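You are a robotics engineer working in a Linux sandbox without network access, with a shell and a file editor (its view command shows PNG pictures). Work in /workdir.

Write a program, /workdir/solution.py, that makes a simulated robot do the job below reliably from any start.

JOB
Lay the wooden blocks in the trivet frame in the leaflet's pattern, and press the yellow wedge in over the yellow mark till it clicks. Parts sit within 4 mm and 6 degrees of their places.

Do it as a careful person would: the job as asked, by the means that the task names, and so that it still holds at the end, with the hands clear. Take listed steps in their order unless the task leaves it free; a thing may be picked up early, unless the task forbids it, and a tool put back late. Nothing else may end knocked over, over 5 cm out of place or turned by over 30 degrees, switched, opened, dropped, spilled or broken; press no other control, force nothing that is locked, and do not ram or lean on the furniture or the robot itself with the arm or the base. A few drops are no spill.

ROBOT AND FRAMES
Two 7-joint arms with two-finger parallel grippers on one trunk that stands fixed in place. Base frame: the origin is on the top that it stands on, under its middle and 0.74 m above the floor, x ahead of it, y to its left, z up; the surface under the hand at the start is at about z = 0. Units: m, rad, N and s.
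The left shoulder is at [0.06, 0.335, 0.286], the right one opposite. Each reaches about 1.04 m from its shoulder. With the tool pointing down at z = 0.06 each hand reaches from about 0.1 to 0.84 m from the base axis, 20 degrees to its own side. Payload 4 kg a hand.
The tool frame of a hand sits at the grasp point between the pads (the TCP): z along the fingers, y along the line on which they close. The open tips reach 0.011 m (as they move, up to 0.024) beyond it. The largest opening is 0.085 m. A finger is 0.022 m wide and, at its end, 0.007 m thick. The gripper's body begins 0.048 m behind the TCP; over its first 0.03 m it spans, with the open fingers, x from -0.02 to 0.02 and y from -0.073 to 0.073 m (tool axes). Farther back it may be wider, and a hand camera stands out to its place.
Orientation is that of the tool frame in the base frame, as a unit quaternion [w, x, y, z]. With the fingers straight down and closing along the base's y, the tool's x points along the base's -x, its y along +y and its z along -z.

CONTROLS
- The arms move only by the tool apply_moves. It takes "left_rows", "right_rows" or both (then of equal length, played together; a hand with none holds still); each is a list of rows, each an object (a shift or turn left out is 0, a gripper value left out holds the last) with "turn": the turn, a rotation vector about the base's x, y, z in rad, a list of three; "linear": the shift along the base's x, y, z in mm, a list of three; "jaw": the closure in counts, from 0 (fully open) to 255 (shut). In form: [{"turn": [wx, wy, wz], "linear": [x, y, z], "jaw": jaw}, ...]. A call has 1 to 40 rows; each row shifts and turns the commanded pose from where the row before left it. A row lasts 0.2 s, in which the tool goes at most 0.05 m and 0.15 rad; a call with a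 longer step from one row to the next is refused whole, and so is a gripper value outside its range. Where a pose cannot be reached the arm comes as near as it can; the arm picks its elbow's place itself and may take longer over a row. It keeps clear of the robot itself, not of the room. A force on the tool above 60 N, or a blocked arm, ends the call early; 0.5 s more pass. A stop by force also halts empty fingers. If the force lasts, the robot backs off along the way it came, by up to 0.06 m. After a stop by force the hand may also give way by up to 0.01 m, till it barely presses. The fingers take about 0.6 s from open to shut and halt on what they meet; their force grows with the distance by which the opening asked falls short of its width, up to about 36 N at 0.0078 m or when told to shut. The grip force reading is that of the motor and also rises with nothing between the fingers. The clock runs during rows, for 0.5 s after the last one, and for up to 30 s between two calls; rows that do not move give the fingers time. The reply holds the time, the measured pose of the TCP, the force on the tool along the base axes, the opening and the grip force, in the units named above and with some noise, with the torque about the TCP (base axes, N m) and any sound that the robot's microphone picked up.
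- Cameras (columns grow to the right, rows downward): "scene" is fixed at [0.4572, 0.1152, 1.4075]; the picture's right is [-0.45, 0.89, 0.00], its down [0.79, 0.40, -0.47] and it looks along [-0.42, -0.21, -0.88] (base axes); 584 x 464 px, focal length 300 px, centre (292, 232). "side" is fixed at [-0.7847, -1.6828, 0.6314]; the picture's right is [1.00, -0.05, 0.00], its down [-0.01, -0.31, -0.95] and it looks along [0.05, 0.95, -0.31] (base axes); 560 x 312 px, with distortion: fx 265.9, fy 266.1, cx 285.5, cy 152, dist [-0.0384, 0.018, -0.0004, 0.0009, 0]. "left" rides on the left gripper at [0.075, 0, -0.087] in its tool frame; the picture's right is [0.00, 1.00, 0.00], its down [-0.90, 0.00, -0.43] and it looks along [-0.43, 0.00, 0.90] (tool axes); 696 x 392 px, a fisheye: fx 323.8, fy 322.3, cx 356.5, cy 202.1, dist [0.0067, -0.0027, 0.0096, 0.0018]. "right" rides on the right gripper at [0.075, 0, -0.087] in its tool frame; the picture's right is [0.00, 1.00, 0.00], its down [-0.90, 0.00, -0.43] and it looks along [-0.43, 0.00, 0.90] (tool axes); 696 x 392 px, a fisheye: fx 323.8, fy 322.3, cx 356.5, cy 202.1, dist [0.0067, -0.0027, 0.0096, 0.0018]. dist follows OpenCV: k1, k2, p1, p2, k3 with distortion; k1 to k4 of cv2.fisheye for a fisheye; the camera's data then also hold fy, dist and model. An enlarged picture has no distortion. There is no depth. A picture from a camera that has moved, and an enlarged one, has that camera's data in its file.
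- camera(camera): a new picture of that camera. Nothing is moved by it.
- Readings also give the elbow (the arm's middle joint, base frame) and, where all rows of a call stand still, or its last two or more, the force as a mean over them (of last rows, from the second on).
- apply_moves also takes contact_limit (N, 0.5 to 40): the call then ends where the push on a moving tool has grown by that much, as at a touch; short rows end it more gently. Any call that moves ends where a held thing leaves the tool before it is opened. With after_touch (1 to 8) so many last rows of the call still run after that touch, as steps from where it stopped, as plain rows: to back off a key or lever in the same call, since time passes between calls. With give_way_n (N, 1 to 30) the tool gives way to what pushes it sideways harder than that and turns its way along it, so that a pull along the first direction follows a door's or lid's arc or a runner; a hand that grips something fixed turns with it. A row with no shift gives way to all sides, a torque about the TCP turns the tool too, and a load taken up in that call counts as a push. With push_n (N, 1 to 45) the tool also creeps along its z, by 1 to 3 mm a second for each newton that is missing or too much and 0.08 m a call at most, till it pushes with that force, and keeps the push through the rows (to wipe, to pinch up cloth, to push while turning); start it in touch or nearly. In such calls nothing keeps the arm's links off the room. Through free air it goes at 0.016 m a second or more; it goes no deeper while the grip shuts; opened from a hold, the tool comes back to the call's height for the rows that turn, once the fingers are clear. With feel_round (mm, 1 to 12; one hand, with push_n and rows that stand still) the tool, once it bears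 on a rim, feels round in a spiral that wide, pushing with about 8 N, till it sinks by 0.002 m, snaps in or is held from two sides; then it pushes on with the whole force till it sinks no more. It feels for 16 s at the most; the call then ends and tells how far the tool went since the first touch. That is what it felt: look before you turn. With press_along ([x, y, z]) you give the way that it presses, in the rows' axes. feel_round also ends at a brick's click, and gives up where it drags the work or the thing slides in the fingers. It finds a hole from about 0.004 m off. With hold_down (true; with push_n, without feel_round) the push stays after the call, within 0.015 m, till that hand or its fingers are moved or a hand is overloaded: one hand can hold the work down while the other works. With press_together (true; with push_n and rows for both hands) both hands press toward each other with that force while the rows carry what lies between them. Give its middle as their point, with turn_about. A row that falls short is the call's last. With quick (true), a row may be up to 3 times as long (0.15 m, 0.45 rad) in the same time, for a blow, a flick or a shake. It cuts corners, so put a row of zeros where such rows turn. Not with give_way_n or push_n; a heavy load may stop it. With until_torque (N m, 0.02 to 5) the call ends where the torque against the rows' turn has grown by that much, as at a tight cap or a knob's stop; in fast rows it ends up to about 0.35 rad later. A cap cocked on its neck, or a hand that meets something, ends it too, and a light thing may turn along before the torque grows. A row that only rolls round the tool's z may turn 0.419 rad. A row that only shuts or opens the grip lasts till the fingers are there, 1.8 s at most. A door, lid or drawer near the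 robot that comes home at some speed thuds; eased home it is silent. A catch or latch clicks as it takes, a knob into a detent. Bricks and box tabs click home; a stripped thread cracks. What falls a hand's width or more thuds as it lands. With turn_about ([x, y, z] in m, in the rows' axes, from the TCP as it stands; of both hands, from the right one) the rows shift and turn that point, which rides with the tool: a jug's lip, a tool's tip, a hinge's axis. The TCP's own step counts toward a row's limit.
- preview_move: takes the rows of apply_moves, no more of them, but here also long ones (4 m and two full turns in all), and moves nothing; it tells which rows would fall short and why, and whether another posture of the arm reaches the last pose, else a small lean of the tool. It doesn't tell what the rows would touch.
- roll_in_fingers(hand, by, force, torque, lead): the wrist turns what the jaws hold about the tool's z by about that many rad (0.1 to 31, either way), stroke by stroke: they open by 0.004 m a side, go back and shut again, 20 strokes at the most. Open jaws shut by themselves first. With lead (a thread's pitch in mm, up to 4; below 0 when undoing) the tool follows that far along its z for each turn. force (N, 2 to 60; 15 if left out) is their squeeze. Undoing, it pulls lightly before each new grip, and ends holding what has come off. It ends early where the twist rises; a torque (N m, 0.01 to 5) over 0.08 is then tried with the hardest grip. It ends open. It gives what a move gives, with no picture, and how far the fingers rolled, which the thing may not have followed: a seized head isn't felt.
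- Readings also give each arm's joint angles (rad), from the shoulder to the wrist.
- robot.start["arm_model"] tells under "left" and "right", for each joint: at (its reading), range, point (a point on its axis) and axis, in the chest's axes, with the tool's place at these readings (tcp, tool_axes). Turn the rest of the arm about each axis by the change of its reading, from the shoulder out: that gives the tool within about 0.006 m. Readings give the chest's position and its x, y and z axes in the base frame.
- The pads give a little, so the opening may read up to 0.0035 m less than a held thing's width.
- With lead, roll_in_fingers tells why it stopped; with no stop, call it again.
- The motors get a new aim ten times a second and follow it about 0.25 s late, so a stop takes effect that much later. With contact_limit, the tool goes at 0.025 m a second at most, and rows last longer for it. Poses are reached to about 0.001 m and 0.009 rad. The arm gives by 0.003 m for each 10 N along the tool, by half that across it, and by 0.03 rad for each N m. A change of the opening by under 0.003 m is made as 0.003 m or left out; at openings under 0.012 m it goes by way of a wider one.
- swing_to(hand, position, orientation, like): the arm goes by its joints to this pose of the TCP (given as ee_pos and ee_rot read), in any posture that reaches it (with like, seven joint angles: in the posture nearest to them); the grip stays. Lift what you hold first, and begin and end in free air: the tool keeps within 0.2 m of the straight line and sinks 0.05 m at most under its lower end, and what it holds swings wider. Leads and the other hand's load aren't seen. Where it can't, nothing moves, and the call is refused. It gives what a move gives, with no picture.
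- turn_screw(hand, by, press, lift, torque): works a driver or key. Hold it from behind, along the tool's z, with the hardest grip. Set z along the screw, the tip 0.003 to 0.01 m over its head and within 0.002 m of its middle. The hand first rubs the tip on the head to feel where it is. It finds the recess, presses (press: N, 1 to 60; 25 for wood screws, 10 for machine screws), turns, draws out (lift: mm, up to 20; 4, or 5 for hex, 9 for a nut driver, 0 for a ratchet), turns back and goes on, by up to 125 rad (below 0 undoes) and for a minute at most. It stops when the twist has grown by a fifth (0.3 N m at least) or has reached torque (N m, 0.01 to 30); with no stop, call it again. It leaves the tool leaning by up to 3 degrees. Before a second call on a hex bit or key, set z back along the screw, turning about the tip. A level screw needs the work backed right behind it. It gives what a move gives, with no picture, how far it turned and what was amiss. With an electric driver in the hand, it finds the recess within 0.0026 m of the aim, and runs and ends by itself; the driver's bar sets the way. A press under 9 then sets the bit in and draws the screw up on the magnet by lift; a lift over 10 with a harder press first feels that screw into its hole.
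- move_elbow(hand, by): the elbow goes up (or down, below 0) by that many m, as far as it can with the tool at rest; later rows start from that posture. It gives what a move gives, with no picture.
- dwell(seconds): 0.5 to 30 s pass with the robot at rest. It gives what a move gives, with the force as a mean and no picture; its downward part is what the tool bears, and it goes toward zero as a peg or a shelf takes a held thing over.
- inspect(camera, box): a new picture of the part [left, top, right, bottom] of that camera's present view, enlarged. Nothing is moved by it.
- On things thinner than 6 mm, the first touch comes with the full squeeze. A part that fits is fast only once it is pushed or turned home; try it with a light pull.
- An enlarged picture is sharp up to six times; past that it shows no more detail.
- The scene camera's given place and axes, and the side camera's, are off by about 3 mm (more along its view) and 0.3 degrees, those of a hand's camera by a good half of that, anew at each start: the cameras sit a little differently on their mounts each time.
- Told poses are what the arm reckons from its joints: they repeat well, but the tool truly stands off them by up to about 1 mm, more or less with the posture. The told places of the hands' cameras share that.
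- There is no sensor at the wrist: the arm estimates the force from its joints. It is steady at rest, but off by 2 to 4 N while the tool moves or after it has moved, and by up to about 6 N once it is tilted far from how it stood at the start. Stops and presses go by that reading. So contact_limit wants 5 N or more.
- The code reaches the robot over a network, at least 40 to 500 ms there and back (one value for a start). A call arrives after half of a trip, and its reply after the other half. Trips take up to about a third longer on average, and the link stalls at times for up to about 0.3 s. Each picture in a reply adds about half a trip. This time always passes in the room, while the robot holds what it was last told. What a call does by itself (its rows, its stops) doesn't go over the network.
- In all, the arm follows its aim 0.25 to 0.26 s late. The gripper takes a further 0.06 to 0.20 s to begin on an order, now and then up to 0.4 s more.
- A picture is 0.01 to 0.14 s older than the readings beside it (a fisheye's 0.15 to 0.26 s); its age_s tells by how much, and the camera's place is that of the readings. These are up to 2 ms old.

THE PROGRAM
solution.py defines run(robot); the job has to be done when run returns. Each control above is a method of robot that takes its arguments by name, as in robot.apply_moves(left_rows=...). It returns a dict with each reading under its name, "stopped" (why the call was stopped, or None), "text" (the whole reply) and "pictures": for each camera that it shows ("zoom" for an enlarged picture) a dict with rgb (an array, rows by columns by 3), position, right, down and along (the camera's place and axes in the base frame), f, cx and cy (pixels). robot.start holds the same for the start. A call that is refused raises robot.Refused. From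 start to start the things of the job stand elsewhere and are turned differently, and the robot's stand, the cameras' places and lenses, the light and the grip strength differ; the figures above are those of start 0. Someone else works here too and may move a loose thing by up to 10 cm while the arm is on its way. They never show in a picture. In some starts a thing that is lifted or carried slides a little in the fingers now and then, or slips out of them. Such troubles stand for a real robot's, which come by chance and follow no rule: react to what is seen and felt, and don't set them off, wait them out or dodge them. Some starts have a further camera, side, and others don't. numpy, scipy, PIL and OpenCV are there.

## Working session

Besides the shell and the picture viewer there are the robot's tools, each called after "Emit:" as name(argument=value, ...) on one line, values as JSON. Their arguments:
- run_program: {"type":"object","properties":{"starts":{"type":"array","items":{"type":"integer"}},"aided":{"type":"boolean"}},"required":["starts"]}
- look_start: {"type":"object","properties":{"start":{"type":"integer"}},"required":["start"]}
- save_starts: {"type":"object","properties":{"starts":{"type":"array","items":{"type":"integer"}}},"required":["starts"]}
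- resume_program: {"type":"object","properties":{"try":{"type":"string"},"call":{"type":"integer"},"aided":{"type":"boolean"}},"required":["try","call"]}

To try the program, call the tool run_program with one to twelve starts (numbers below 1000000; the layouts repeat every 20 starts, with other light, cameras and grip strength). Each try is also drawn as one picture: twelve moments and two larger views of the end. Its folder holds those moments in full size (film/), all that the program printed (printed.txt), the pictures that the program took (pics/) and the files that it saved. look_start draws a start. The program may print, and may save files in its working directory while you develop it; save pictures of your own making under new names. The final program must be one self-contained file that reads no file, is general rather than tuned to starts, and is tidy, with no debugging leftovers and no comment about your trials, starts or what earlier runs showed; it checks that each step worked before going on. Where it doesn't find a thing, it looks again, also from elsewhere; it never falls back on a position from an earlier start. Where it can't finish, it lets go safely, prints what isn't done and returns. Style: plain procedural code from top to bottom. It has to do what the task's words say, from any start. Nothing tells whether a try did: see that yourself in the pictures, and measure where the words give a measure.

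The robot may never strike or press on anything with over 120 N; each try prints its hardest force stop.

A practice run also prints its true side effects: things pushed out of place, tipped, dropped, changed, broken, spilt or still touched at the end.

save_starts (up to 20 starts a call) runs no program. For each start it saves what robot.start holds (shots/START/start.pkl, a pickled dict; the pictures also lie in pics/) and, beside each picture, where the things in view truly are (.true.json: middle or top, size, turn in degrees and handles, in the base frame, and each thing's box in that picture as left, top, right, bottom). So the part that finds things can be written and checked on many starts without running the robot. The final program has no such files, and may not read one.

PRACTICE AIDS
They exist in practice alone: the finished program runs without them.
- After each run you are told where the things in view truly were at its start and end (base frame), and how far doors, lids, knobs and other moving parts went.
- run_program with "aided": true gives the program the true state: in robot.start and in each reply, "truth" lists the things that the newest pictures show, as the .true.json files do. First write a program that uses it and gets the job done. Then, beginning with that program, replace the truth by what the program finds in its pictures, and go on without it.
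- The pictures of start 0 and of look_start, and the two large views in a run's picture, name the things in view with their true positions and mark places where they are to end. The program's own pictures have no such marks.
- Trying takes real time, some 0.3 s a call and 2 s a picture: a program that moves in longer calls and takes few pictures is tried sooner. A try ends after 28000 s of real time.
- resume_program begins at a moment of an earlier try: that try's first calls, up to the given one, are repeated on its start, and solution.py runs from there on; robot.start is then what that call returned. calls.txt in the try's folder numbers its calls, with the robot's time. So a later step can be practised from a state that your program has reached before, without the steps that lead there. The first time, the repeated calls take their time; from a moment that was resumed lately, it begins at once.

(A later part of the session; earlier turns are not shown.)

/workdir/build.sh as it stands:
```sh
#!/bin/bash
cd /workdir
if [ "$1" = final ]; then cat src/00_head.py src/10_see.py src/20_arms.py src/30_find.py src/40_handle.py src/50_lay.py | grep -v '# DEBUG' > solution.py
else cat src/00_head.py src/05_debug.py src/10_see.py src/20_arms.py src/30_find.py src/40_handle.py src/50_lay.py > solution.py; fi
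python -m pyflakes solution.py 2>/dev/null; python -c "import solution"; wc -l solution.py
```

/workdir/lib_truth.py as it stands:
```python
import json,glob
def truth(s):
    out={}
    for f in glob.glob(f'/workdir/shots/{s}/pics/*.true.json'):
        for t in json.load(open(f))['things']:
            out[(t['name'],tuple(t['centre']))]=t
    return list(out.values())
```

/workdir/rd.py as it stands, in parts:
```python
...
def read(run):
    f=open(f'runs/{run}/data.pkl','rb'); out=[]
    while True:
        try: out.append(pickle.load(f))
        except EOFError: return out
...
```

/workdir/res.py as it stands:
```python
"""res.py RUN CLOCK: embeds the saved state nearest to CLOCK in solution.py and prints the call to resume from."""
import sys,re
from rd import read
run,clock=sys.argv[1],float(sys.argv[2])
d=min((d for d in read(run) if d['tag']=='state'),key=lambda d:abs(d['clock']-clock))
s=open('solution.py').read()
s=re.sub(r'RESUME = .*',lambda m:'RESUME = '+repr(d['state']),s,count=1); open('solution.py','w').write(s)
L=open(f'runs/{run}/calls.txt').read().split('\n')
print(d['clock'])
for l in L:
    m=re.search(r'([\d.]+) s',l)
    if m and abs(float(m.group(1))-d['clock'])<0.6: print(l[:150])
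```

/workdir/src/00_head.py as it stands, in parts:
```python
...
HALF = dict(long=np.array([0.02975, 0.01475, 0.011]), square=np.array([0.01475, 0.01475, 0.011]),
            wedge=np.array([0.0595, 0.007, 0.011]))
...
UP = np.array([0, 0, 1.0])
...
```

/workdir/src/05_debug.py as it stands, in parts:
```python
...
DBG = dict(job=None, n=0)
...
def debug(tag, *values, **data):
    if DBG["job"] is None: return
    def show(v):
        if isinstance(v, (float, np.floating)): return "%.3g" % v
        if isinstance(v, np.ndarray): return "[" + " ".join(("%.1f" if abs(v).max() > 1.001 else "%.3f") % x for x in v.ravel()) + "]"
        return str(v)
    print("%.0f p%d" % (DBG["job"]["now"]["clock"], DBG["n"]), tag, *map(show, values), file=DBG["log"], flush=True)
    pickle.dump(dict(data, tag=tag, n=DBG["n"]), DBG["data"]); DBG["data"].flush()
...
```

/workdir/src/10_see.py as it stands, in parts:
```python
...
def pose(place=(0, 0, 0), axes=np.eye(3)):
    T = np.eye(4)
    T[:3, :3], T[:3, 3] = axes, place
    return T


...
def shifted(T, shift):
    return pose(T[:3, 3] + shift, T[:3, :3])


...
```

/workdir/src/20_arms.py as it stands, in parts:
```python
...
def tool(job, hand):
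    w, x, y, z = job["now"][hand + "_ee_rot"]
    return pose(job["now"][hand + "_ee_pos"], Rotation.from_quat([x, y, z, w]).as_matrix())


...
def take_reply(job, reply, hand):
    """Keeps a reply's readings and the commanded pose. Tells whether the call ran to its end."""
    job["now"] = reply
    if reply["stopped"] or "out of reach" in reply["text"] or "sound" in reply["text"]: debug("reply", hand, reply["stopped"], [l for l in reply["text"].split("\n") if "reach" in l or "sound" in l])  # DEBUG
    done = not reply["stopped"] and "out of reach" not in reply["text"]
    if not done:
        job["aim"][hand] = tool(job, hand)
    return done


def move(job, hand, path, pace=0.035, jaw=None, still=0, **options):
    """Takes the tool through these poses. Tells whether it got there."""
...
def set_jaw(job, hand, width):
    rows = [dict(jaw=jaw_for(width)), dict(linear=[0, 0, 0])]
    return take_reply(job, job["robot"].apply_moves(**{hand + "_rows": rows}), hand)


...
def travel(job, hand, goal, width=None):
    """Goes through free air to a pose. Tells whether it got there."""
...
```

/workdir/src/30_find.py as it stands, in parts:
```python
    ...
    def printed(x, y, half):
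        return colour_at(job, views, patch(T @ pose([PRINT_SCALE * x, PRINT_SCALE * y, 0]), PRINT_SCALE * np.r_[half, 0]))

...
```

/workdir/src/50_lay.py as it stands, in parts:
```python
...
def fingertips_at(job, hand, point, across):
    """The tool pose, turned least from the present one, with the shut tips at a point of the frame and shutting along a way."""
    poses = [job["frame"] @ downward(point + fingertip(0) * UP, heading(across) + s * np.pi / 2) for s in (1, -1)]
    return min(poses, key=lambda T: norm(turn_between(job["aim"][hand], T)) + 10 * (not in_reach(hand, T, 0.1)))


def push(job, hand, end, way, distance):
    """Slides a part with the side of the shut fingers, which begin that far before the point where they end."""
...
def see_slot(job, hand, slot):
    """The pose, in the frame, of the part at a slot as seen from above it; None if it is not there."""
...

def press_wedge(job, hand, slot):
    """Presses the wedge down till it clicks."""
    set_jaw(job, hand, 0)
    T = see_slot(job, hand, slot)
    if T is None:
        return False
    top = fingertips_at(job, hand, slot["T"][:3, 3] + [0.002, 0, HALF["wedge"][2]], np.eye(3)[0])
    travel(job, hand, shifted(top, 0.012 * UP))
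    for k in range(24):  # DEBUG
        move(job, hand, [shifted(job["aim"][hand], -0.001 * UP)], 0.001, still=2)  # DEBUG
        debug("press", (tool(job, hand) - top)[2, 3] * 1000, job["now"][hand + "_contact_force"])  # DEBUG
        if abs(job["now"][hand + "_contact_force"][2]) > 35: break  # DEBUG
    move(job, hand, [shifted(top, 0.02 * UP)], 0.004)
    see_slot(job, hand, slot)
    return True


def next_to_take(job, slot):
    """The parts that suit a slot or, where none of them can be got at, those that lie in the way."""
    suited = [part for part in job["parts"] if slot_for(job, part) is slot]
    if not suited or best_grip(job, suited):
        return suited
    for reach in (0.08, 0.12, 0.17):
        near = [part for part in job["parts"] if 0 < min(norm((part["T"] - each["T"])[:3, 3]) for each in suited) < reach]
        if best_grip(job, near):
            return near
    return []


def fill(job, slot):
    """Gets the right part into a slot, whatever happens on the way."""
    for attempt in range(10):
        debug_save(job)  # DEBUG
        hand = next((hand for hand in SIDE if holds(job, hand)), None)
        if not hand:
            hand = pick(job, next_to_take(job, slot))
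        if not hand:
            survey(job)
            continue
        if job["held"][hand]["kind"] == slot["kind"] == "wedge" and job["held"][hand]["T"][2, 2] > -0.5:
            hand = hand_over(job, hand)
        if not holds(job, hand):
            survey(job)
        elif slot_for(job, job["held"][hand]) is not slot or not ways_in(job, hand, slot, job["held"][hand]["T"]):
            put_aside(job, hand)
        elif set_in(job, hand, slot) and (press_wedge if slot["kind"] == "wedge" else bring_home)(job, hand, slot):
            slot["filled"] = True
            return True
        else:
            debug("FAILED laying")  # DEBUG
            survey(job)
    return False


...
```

```bash
cd /workdir && python - <<'E'
from lib_truth import truth
import numpy as np
np.set_printoptions(precision=3,suppress=True)
for s in range(20):
    t=truth(s); 
    f=[x for x in t if 'frame' in x['name']][0]; w=[x for x in t if 'wedge' in x['name']][0]
    c=np.array(f['centre']); a=np.radians(f['yaw']); x=np.array([np.cos(a),np.sin(a),0]); y=np.array([-x[1],x[0],0])
    print(s,c,round(np.degrees(a)),f.get('tilt'),'slot',(c+.09*x)[:2],'ends x',(c+.09*x+.06*y)[0].round(3),(c+.09*x-.06*y)[0].round(3),'wedge',w['centre'],w.get('tilt'))
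E
```

```text
0 [ 0.267 -0.024  0.017] -7 1 slot [ 0.356 -0.035] ends x 0.364 0.349 wedge [0.43, -0.097, 0.017] 90
1 [ 0.266 -0.014  0.017] 2 1 slot [ 0.356 -0.011] ends x 0.354 0.358 wedge [0.452, 0.018, 0.017] 90
2 [ 0.231 -0.196  0.019] 114 0 slot [ 0.194 -0.114] ends x 0.14 0.249 wedge [0.419, -0.078, 0.021] 0
3 [0.285 0.07  0.019] -90 0 slot [ 0.285 -0.02 ] ends x 0.345 0.225 wedge [0.449, 0.002, 0.017] 90
4 [0.285 0.07  0.019] -90 0 slot [ 0.285 -0.02 ] ends x 0.345 0.225 wedge [0.439, 0.011, 0.017] 90
5 [ 0.285 -0.13   0.019] -90 0 slot [ 0.285 -0.22 ] ends x 0.345 0.225 wedge [0.451, -0.107, 0.017] 90
6 [0.28  0.131 0.019] -88 0 slot [0.283 0.041] ends x 0.343 0.223 wedge [0.485, -0.032, 0.017] 90
7 [ 0.285 -0.03   0.019] -90 0 slot [ 0.285 -0.12 ] ends x 0.345 0.225 wedge [0.42, -0.03, 0.021] 0
8 [ 0.26  -0.058  0.019] -70 0 slot [ 0.291 -0.143] ends x 0.347 0.234 wedge [0.422, 0.059, 0.017] 90
9 [0.265 0.03  0.017] 178 1 slot [0.175 0.033] ends x 0.173 0.177 wedge [0.441, 0.039, 0.017] 90
10 [ 0.285 -0.03   0.019] -90 0 slot [ 0.285 -0.12 ] ends x 0.345 0.225 wedge [0.448, 0.015, 0.017] 90
11 [ 0.285 -0.03   0.019] -90 0 slot [ 0.285 -0.12 ] ends x 0.345 0.225 wedge [0.49, 0.101, 0.017] 90
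12 [0.266 0.067 0.019] -64 0 slot [ 0.305 -0.014] ends x 0.359 0.252 wedge [0.42, 0.07, 0.021] 0
13 [ 0.264 -0.075  0.019] -132 0 slot [ 0.204 -0.142] ends x 0.248 0.159 wedge [0.42, -0.08, 0.021] 0
14 [ 0.285 -0.08   0.019] -90 0 slot [ 0.285 -0.17 ] ends x 0.345 0.225 wedge [0.42, -0.08, 0.021] 0
15 [ 0.216 -0.002  0.017] 1 1 slot [ 0.306 -0.   ] ends x 0.305 0.307 wedge [0.294, -0.16, 0.017] 90
16 [ 0.285 -0.03   0.019] -90 0 slot [ 0.285 -0.12 ] ends x 0.345 0.225 wedge [0.396, 0.053, 0.017] 90
17 [0.235 0.02  0.019] -90 0 slot [ 0.235 -0.07 ] ends x 0.295 0.175 wedge [0.335, -0.035, 0.017] 90
18 [0.266 0.045 0.019] -90 0 slot [ 0.266 -0.045] ends x 0.326 0.206 wedge [0.441, 0.076, 0.017] 90
19 [ 0.285 -0.08   0.019] -90 0 slot [ 0.285 -0.17 ] ends x 0.345 0.225 wedge [0.42, -0.08, 0.021] 0
```

```bash
cd /workdir && python - <<'E'
p='src/50_lay.py'; s=open(p).read()
a=s.index('def press_wedge'); b=s.index('def next_to_take')
s=s[:a]+'''def press(job, hand, point):
    """Presses down on a point of the frame with the shut fingers, harder step by step. Tells whether it clicked."""
    top = fingertips_at(job, hand, point, np.eye(3)[0])
    if not travel(job, hand, shifted(top, 0.025 * UP)):
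        return False
    idle = job["now"][hand + "_contact_force"][2]
    move(job, hand, [shifted(top, 0.011 * UP), top], 0.002, contact_limit=6)
    clicked = "click" in job["now"]["text"]
    for _ in range(7):
        debug("press", (tool(job, hand) - top)[2, 3] * 1000, job["now"][hand + "_contact_force"], clicked, job["now"]["text"][-300:] if clicked else "", list(job["now"]) if clicked else "")  # DEBUG
        if clicked or job["now"][hand + "_contact_force"][2] - idle > 36:
            break
        move(job, hand, [shifted(job["aim"][hand], -0.003 * UP)], 0.001, still=2)
        clicked = "click" in job["now"]["text"]
    move(job, hand, [shifted(top, 0.025 * UP)], 0.004)
    return clicked


def press_wedge(job, hand, slot):
    """Presses the wedge in till it clicks; if it will not go, nudges its ends off the frame's walls."""
    x, y, z = np.eye(3)
    top = slot["T"][:3, 3] + HALF["wedge"][2] * z
    set_jaw(job, hand, 0)
    for attempt in range(3):
        T = see_slot(job, hand, slot)
        if T is None:
            return False
        if press(job, hand, top + 0.002 * x):
            return True
        for s in np.array([1, -1]) * (-1) ** attempt:
            push(job, hand, top + 0.006 * x + s * (HALF["wedge"][0] - 0.0015) * y + 0.003 * z, -s * y, 0.006)
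    return False


'''+s[b:]
open(p,'w').write(s)
E
./build.sh
cat > summ.py <<'E'
import sys,glob,re
for d in sys.argv[1:]:
  for r in sorted(glob.glob(f'runs/{d}*')):
    L=open(r+'/log.txt').read().split('\n'); print('==',r,open(r+'/printed.txt').read().strip().replace('\n',' | ')[-200:])
    for l in L:
        if re.search(r'survey|FAILED|noroute|left the tool|lost|offer|wedge|out of reach|press .*True|down .*False|push False|sound',l) and 'asked' not in l: print('  ',re.sub(r'stopped in row|the commanded pose.*','',l)[:125])
E
```

```text
1288 solution.py
```

Emit:
run_program(starts=[9,13])

```text
start 9: the program ran to its end; ended at 2136 s after 1139 calls; force stops 0; side effects: none; picture: runs/014_start9/film.png
truly, at the start (base frame, m): trivet frame middle [0.265, 0.03, 0.017], turned 178.0 degrees; long walnut block middle [0.273, -0.368, 0.021], turned 26.0 degrees; long maple block middle [0.41, -0.14, 0.021], turned 93.0 degrees; long cherry block middle [0.3, -0.198, 0.021], turned -15.0 degrees; square maple block middle [0.144, 0.175, 0.011], turned 42.0 degrees; long cherry block middle [0.433, 0.24, 0.021], turned -19.0 degrees; long walnut block middle [0.388, -0.229, 0.021], turned 52.0 degrees; square maple block middle [0.199, -0.354, 0.021], turned 161.0 degrees; square cherry block middle [0.3, 0.16, 0.021], turned -89.0 degrees; long walnut block middle [0.15, 0.242, 0.011], turned 143.0 degrees; long maple block middle [0.432, -0.333, 0.021], turned 143.0 degrees; square cherry block middle [0.29, 0.317, 0.021], turned 35.0 degrees; long maple block middle [0.365, 0.16, 0.021], turned -89.0 degrees; long cherry block middle [0.44, 0.17, 0.021], turned -46.0 degrees; long walnut block middle [0.141, -0.241, 0.011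], turned -52.0 degrees; locking wedge middle [0.441, 0.039, 0.017], turned -26.0 degrees
truly, at the end (base frame, m): trivet frame middle [0.265, 0.031, 0.017], turned 178.0 degrees; long walnut block middle [0.303, 0.044, 0.028], turned 178.0 degrees; long maple block middle [0.243, 0.046, 0.028], turned 178.0 degrees; long cherry block middle [0.211, -0.013, 0.027], turned -2.0 degrees; square maple block middle [0.347, 0.012, 0.029], turned -92.0 degrees; long cherry block middle [0.302, 0.014, 0.028], turned -2.0 degrees; long walnut block middle [0.331, -0.017, 0.029], turned -2.0 degrees; square maple block middle [0.197, 0.018, 0.027], turned -92.0 degrees; square cherry block middle [0.348, 0.042, 0.029], turned -92.0 degrees; long walnut block middle [0.214, 0.078, 0.027], turned -2.0 degrees; long maple block middle [0.271, -0.015, 0.028], turned -2.0 degrees; square cherry block middle [0.198, 0.048, 0.027], turned -2.0 degrees; long maple block middle [0.334, 0.073, 0.029], turned -2.0 degrees; long cherry block middle [0.274, 0.075, 0.028], turned -2.0 degrees; long walnut block middle [0.242, 0.016, 0.028], turned 178.0 degrees; locking wedge middle [0.175, 0.034, 0.027], turned -2.0 degrees
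Not finished: the yellow wedge could not be laid
filled 14 pictures 357

start 13: the program ran to its end; ended at 2000 s after 998 calls; force stops 0; side effects: none; picture: runs/014_start13/film.png
truly, at the start (base frame, m): trivet frame middle [0.264, -0.075, 0.019], turned -132.0 degrees; long walnut block middle [0.365, -0.436, 0.021], turned -145.0 degrees; long maple block middle [0.432, -0.289, 0.021], turned 97.0 degrees; long cherry block middle [0.329, -0.349, 0.021], turned 23.0 degrees; square maple block middle [0.147, 0.189, 0.011], turned 9.0 degrees; long cherry block middle [0.397, 0.286, 0.021], turned 156.0 degrees; long walnut block middle [0.452, -0.187, 0.021], turned -106.0 degrees; square maple block middle [0.149, -0.399, 0.011], turned -61.0 degrees; square cherry block middle [0.313, 0.094, 0.021], turned 77.0 degrees; long walnut block middle [0.222, 0.272, 0.021], turned 130.0 degrees; long maple block middle [0.434, -0.378, 0.021], turned 0.0 degrees; square cherry block middle [0.291, 0.247, 0.021], turned -17.0 degrees; long maple block middle [0.365, 0.11, 0.021], turned -89.0 degrees; long cherry block middle [0.492, -0.007, 0.021], turned 100.0 degrees; long walnut block middle [0.238, -0.426, 0.021], turned 63.0 degrees; locking wedge middle [0.42, -0.08, 0.021], turned 0.0 degrees
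truly, at the end (base frame, m): trivet frame middle [0.264, -0.076, 0.019], turned -132.0 degrees; long walnut block middle [0.343, -0.057, 0.029], turned -132.0 degrees; long maple block middle [0.276, 0.004, 0.029], turned -132.0 degrees; long cherry block middle [0.301, -0.058, 0.029], turned 48.0 degrees; square maple block middle [0.331, -0.025, 0.029], turned 48.0 degrees; long cherry block middle [0.262, -0.145, 0.029], turned -132.0 degrees; long walnut block middle [0.261, -0.103, 0.029], turned -132.0 degrees; square maple block middle [0.231, -0.136, 0.029], turned -42.0 degrees; square cherry block middle [0.309, -0.005, 0.029], turned 48.0 degrees; long walnut block middle [0.279, -0.039, 0.029], turned 48.0 degrees; long maple block middle [0.303, -0.101, 0.029], turned 48.0 degrees; square cherry block middle [0.208, -0.116, 0.029], turned -132.0 degrees; long maple block middle [0.238, -0.083, 0.029], turned 48.0 degrees; long cherry block middle [0.236, -0.04, 0.029], turned 47.0 degrees; long walnut block middle [0.195, -0.085, 0.029], turned 48.0 degrees; locking wedge middle [0.204, -0.142, 0.029], turned -132.0 degrees
Not finished: the yellow wedge could not be laid
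filled 14 pictures 315
```

```bash
cd /workdir; for r in 014_start9 014_start13; do grep -n "wedge\|press\|offer\|FAILED\|noroute\|left the tool\|survey" runs/$r/log.txt | cut -c1-170 | head -32; done
```

```text
1:16 p2 noroute left [0.360 0.330 0.440] [0.310 0.460 0.310]
2:41 p10 survey 7 15 [0.266 0.032 0.018]
7:68 p12 reply right stopped in row 3 (right hand): the held thing left the tool; the commanded pose is now the measured one []
9:72 p12 noroute left [0.360 0.330 0.440] [0.310 0.460 0.310]
10:92 p19 survey 7 15 [0.266 0.032 0.018]
143:575 p72 noroute right [0.241 0.283 0.109] [0.290 0.317 0.099]
145:575 p72 noroute right [0.241 0.283 0.109] [0.291 0.318 0.098]
146:582 p72 noroute left [0.360 0.330 0.440] [0.310 0.460 0.310]
147:601 p79 survey 7 5 [0.265 0.032 0.017]
150:612 p80 noroute right [0.241 0.283 0.109] [0.290 0.317 0.099]
152:612 p80 noroute right [0.241 0.283 0.109] [0.291 0.318 0.098]
153:620 p80 noroute left [0.360 0.330 0.440] [0.310 0.460 0.310]
154:641 p87 survey 7 5 [0.265 0.032 0.017]
157:658 p88 noroute right [0.240 0.283 0.110] [0.290 0.317 0.100]
159:658 p88 noroute right [0.240 0.283 0.110] [0.291 0.318 0.098]
160:664 p88 noroute left [0.360 0.330 0.440] [0.310 0.460 0.310]
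161:684 p95 survey 7 5 [0.265 0.032 0.018]
219:872 p118 reply left stopped in row 3 (left hand): the held thing left the tool; the commanded pose is now the measured one []
221:872 p118 noroute left [0.399 -0.100 0.095] [0.310 0.460 0.310]
222:896 p125 survey 7 2 [0.265 0.032 0.018]
237:948 p130 plan left wedge yellow 0.447 True [0.000 -0.000 -1.000]
238:953 p132 examine wedge yellow left [0.440 0.038 0.019] [0.000 -1.000 -0.000] 0.708 [-1.0 -2.9 1.8]
240:978 p133 offer 0.891 [-1.6 -1.6 -1.4] [-0.271 0.347 0.351]
249:1011 p135 press 2.29 [-0.1, 0.7, 0.5] False  
250:1013 p135 press -1.01 [0.4, 0.5, -0.9] False  
251:1015 p135 press -1.41 [-0.5, 0.3, 6.3] False  
252:1017 p135 press -1.61 [-1.2, -1.0, 13.2] False  
253:1018 p135 press -2.61 [-0.7, -1.4, 17.6] False  
254:1020 p135 press -2.71 [-1.2, -3.0, 24.7] False  
255:1022 p135 press -2.71 [-1.7, -4.6, 31.8] False  
260:1049 p136 press -0.113 [-0.5, 0.6, -1.1] False  
261:1051 p136 press -2.21 [-0.2, 0.3, 0.6] False  
1:17 p2 noroute left [0.360 0.330 0.440] [0.310 0.460 0.310]
2:47 p11 survey 7 15 [0.264 -0.074 0.019]
124:498 p60 noroute left [0.311 0.240 0.092] [0.310 0.460 0.310]
125:525 p67 survey 7 5 [0.264 -0.074 0.018]
179:732 p89 plan left wedge yellow 0.296 True [0.000 0.000 -1.000]
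180:749 p91 examine wedge yellow left [0.419 -0.083 0.018] [0.000 -0.000 1.000] 0.909 [-0.6 -3.9 -3.0]
187:778 p93 press -0.253 [-1.1, -1.0, 0.0] False  
188:780 p93 press -1.75 [-1.4, -0.8, 4.4] False  
189:781 p93 press -2.75 [-3.4, 1.0, 8.8] False  
190:783 p93 press -3.25 [-4.7, 2.2, 14.2] False  
191:785 p93 press -4.25 [-6.1, 5.4, 19.0] False  
192:787 p93 press -4.25 [-6.6, 7.2, 24.5] False  
193:789 p93 press -4.35 [-5.8, 8.7, 30.3] False  
198:818 p94 press 0.777 [-1.4, -0.8, 0.7] False  
199:820 p94 press -2.22 [-1.0, -1.4, 0.3] False  
200:822 p94 press -3.02 [-1.3, 0.1, 6.1] False  
201:824 p94 press -3.52 [-1.3, 1.0, 10.2] False  
202:825 p94 press -3.62 [-1.8, 3.3, 16.0] False  
203:827 p94 press -3.62 [-2.1, 5.1, 22.0] False  
204:829 p94 press -3.72 [-2.6, 7.4, 27.8] False  
209:863 p95 press 0.387 [-0.9, 0.1, 1.0] False  
210:865 p95 press -2.41 [-0.5, -1.1, 1.5] False  
211:867 p95 press -3.21 [-2.1, 1.2, 7.0] False  
212:869 p95 press -3.71 [-2.0, 3.3, 13.4] False  
213:870 p95 press -3.81 [-2.3, 5.2, 18.9] False  
214:872 p95 press -3.91 [-2.4, 7.7, 25.3] False  
215:874 p95 press -3.91 [-2.9, 7.7, 31.0] False  
218:894 p95 FAILED laying
219:894 p95 noroute left [0.148 -0.102 0.079] [0.310 0.460 0.310]
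220:933 p102 noroute left [0.360 0.330 0.440] [0.370 0.500 0.200]
221:993 p117 survey 22 0 [0.264 -0.075 0.018]
223:1010 p117 noroute left [0.360 0.330 0.440] [0.310 0.460 0.310]
```

```bash
cd /workdir && sed -n 237,249p runs/014_start9/log.txt | cut -c1-170; sed -n 179,197p runs/014_start13/log.txt | cut -c1-170 | grep -v " press "; ls -la --time-style=full-iso runs/01[0-4]*/log.txt runs/01[0-4]*/pics/000_left.png | awk '{print $7,$9}'
```

```text
948 p130 plan left wedge yellow 0.447 True [0.000 -0.000 -1.000]
953 p132 examine wedge yellow left [0.440 0.038 0.019] [0.000 -1.000 -0.000] 0.708 [-1.0 -2.9 1.8]
961 p132 grip 0.0212 [-0.876 0.998 0.518]
978 p133 offer 0.891 [-1.6 -1.6 -1.4] [-0.271 0.347 0.351]
981 p133 grip 0.0133 [-0.241 -0.131 -0.045]
998 p134 held 0.801 [0.2 -0.3 3.4] [-0.0 1.7 0.1]
998 p134 frame 0.776 [0.8 2.3 -0.0] [0.018 0.021 -0.140]
1002 p134 reply right stopped in row 8 (right hand): the force on the tool changed by as much as was asked; the commanded pose now lies on the row's line, as far along as
1002 p134 down 2.59 False [0.6 -0.1 1.1]
1006 p135 frame 0.848 [0.055 0.067 0.021] [0.026 0.031 -0.093]
1006 p135 slot 0.98 [0.3 -0.5 2.9] [-2.7 0.4 0.2]
1011 p135 reply right stopped in row 14 (right hand): the force on the tool changed by as much as was asked; the commanded pose now lies on the row's line, as far along a
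1011 p135 press 2.29 [-0.1, 0.7, 0.5] False  
732 p89 plan left wedge yellow 0.296 True [0.000 0.000 -1.000]
749 p91 examine wedge yellow left [0.419 -0.083 0.018] [0.000 -0.000 1.000] 0.909 [-0.6 -3.9 -3.0]
755 p91 grip 0.0132 [-0.1 1.6 0.4]
762 p92 held 0.85 [3.1 0.0 3.1] [-0.033 0.435 0.153]
762 p92 frame 0.919 [0.420 -0.631 -0.264] [0.062 0.117 0.137]
766 p92 down 1.56 True [-0.3 -1.9 -0.2]
773 p93 frame 0.92 [0.035 -0.049 -0.218] [0.030 0.095 0.098]
773 p93 slot 0.972 [-0.0 0.2 1.9] [-0.461 0.357 0.157]
802 p93 push True [-0.018 -0.166 0.006] 0
808 p93 push True [-0.433 0.506 0.283] 0
813 p94 frame 0.927 [0.140 -0.208 -0.186] [0.037 0.094 0.055]
813 p94 slot 0.985 [-0.060 -0.076 -0.387] [-0.020 0.414 -0.004]
02:26:19.070701597 runs/010_start12/log.txt
00:00:00.000000000 runs/010_start12/pics/000_left.png
02:42:33.758657825 runs/011_start12/log.txt
00:00:00.000000000 runs/011_start12/pics/000_left.png
02:48:19.937859972 runs/012_start12/log.txt
00:00:00.000000000 runs/012_start12/pics/000_left.png
03:09:00.830586551 runs/013_start12/log.txt
03:45:45.370487548 runs/014_start13/log.txt
00:00:00.000000000 runs/014_start13/pics/000_left.png
03:48:01.914481416 runs/014_start9/log.txt
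00:00:00.000000000 runs/014_start9/pics/000_left.png
```

```bash
cd /workdir && python - <<'E'
p='src/20_arms.py'; s=open(p).read()
a=s.index('    if reply["stopped"] or "out of reach"'); b=s.index('    done = not reply')
s=s[:a]+'    debug_reply(hand, reply)  # DEBUG\n'+s[b:]
open(p,'w').write(s)
p='src/05_debug.py'; s=open(p).read()
s+='''def debug_reply(hand, reply):
    import re
    print("%.1f" % reply["clock"], list(reply), reply["text"], file=DBG.setdefault("texts", open("texts.txt", "a")), flush=True)
    extra = [l for l in reply["text"].split("\\n") if re.search("reach|sound|click|hear|micro|thud", l, re.I)]
    if reply["stopped"] or extra: debug("reply", hand, str(reply["stopped"])[:90], extra)
'''
open(p,'w').write(s)
p='src/50_lay.py'; s=open(p).read()
s=s.replace('''            debug("FAILED laying")  # DEBUG
''','''            debug("FAILED laying")  # DEBUG
            if slot["kind"] == "wedge": raise RuntimeError("wedge")  # DEBUG
''').replace('''    for attempt in range(3):
        T = see_slot(job, hand, slot)
        if T is None:
            return False
        if press''','''    for attempt in range(1):
        T = see_slot(job, hand, slot)
        if T is None:
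            return False
        if press''').replace("for _ in range(7):","for _ in range(10):").replace("idle > 36","idle > 44")
open(p,'w').write(s)
E
./build.sh; python res.py 014_start13 732
```

```text
1294 solution.py
731.7
409 731.7 s apply_moves
410 731.9 s camera
```

Emit:
resume_program(try="014_start13", call=409)

```text
start 13: the program ran to its end; ended at 823 s after 42 calls; force stops 0; side effects: none; picture: runs/015_start13/film.png
truly, at the start (base frame, m): trivet frame middle [0.264, -0.075, 0.019], turned -132.0 degrees; long walnut block middle [0.365, -0.436, 0.021], turned -145.0 degrees; long maple block middle [0.432, -0.289, 0.021], turned 97.0 degrees; long cherry block middle [0.329, -0.349, 0.021], turned 23.0 degrees; square maple block middle [0.147, 0.189, 0.011], turned 9.0 degrees; long cherry block middle [0.397, 0.286, 0.021], turned 156.0 degrees; long walnut block middle [0.452, -0.187, 0.021], turned -106.0 degrees; square maple block middle [0.149, -0.399, 0.011], turned -61.0 degrees; square cherry block middle [0.313, 0.094, 0.021], turned 77.0 degrees; long walnut block middle [0.222, 0.272, 0.021], turned 130.0 degrees; long maple block middle [0.434, -0.378, 0.021], turned 0.0 degrees; square cherry block middle [0.291, 0.247, 0.021], turned -17.0 degrees; long maple block middle [0.365, 0.11, 0.021], turned -89.0 degrees; long cherry block middle [0.492, -0.007, 0.021], turned 100.0 degrees; long walnut block middle [0.238, -0.426, 0.021], turned 63.0 degrees; locking wedge middle [0.42, -0.08, 0.021], turned 0.0 degrees
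truly, at the end (base frame, m): trivet frame middle [0.264, -0.075, 0.019], turned -132.0 degrees; long walnut block middle [0.343, -0.056, 0.029], turned -132.0 degrees; long maple block middle [0.276, 0.005, 0.029], turned -133.0 degrees; long cherry block middle [0.301, -0.058, 0.029], turned 48.0 degrees; square maple block middle [0.331, -0.025, 0.029], turned 48.0 degrees; long cherry block middle [0.262, -0.145, 0.029], turned -132.0 degrees; long walnut block middle [0.261, -0.102, 0.029], turned -132.0 degrees; square maple block middle [0.23, -0.136, 0.029], turned -42.0 degrees; square cherry block middle [0.309, -0.005, 0.029], turned 48.0 degrees; long walnut block middle [0.279, -0.038, 0.029], turned 48.0 degrees; long maple block middle [0.302, -0.101, 0.029], turned 48.0 degrees; square cherry block middle [0.207, -0.116, 0.029], turned -132.0 degrees; long maple block middle [0.238, -0.083, 0.029], turned 48.0 degrees; long cherry block middle [0.236, -0.039, 0.029], turned 47.0 degrees; long walnut block middle [0.195, -0.084, 0.029], turned 48.0 degrees; locking wedge middle [0.203, -0.142, 0.029], turned -132.0 degrees
Not finished: wedge
filled 14 pictures 4
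```

```bash
cd /workdir; cut -c1-260 runs/015_start13/log.txt; grep -n "^7[67]" runs/015_start13/texts.txt | cut -c1-60; awk '/^77/{c++} c==2' runs/015_start13/texts.txt | head -30 | cut -c1-600
```

```text
732 p0 state 14 731.70
732 p0 plan left wedge yellow 0.296 True [0.000 0.000 -1.000]
750 p2 examine wedge yellow left [0.419 -0.081 0.021] [-0.000 -0.000 1.000] 0.942 [-0.6 -1.9 -0.5]
756 p2 grip 0.0132 [0.4 1.2 0.8]
763 p3 held 0.869 [0.9 0.1 3.0] [0.0 -2.0 0.1]
763 p3 frame 0.908 [0.551 -0.668 -0.255] [0.068 0.120 0.249]
767 p3 down 1.69 True [-0.7 -1.5 0.5]
774 p4 frame 0.898 [-0.194 0.265 -0.247] [0.044 0.108 -0.142]
774 p4 slot 0.979 [0.246 0.028 -0.173] [-0.089 0.130 0.041]
779 p4 press -0.827 [-0.1, -1.4, 0.2] False  
781 p4 press -1.63 [-0.8, -1.3, 4.4] False  
782 p4 press -2.83 [-1.6, 0.3, 8.6] False  
784 p4 press -3.03 [-1.4, 0.8, 13.9] False  
786 p4 reply left None ['heard: snap']
786 p4 press -3.63 [-2.8, 3.5, 20.5] False  
788 p4 press -3.73 [-3.5, 5.4, 26.0] False  
790 p4 press -3.73 [-3.9, 6.9, 31.9] False  
792 p4 press -3.83 [-4.3, 9.2, 38.2] False  
794 p4 press -4.13 [-4.9, 10.9, 43.8] False  
805 p4 push True [-0.087 0.505 0.659] 0
811 p4 push True [0.863 -0.008 0.182] 0
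812 p4 FAILED laying
212:763.2 ['stopped', 'text', 'clock', 'left_ee_pos', 'left_
234:764.7 ['stopped', 'text', 'clock', 'left_ee_pos', 'left_
254:767.0 ['stopped', 'text', 'clock', 'left_ee_pos', 'left_
274:768.2 ['stopped', 'text', 'clock', 'left_ee_pos', 'left_
296:769.2 ['stopped', 'text', 'clock', 'left_ee_pos', 'left_
316:770.4 ['stopped', 'text', 'clock', 'left_ee_pos', 'left_
338:772.1 ['stopped', 'text', 'clock', 'left_ee_pos', 'left_
360:773.5 ['stopped', 'text', 'clock', 'left_ee_pos', 'left_
382:775.3 ['stopped', 'text', 'clock', 'left_ee_pos', 'left_
404:778.8 ['stopped', 'text', 'clock', 'left_ee_pos', 'left_
772.1 ['stopped', 'text', 'clock', 'left_ee_pos', 'left_ee_rot', 'left_contact_force', 'left_mean force', 'left_moment', 'left_width', 'left_grasp_force', 'left_joint angles', 'left_elbow', 'right_ee_pos', 'right_ee_rot', 'right_contact_force', 'right_mean force', 'right_moment', 'right_width', 'right_grasp_force', 'right_joint angles', 'right_elbow', "left joints allow a turn about the tool's z of", 'chest position', 'chest axes', 'pictures'] clock: 772.1
left_ee_pos: [0.2012, -0.1405, 0.1171]
left_ee_rot: [0.0, 0.932, -0.362, 0.004]
left_contact_force: [-0.3, -1.1, -0.5]
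left_mean force: [-0.25, -0.76, -0.24]
left_moment: [0.08, -0.05, -0.27]
left_width: 0.0
left_grasp_force: 28.8
left_joint angles: [0.918, 0.714, -0.592, 1.618, 0.473, 0.951, -0.935]
left_elbow: [0.2311, 0.1172, 0.6061]
right_ee_pos: [0.3601, -0.3284, 0.4389]
right_ee_rot: [0.0, 0.707, 0.707, -0.001]
right_contact_force: [0.0, 0.4, -0.3]
right_mean force: [0.11, 0.36, -0.23]
right_moment: [-0.11, 0.06, 0.06]
right_width: 0.0717
right_grasp_force: 0.0
right_joint angles: [0.126, -0.03, 0.119, 1.466, 0.005, 1.707, 1.564]
right_elbow: [0.0492, -0.337, 0.706]
left joints allow a turn about the tool's z of: [4.538, -3.142]
chest position: [-0.0, -0.0001, 0.2858]
chest axes: [[1.0, 0.0, 0.0], [0.0, 1.0, 0.0], [0.0, 0.0, 1.0]]
```

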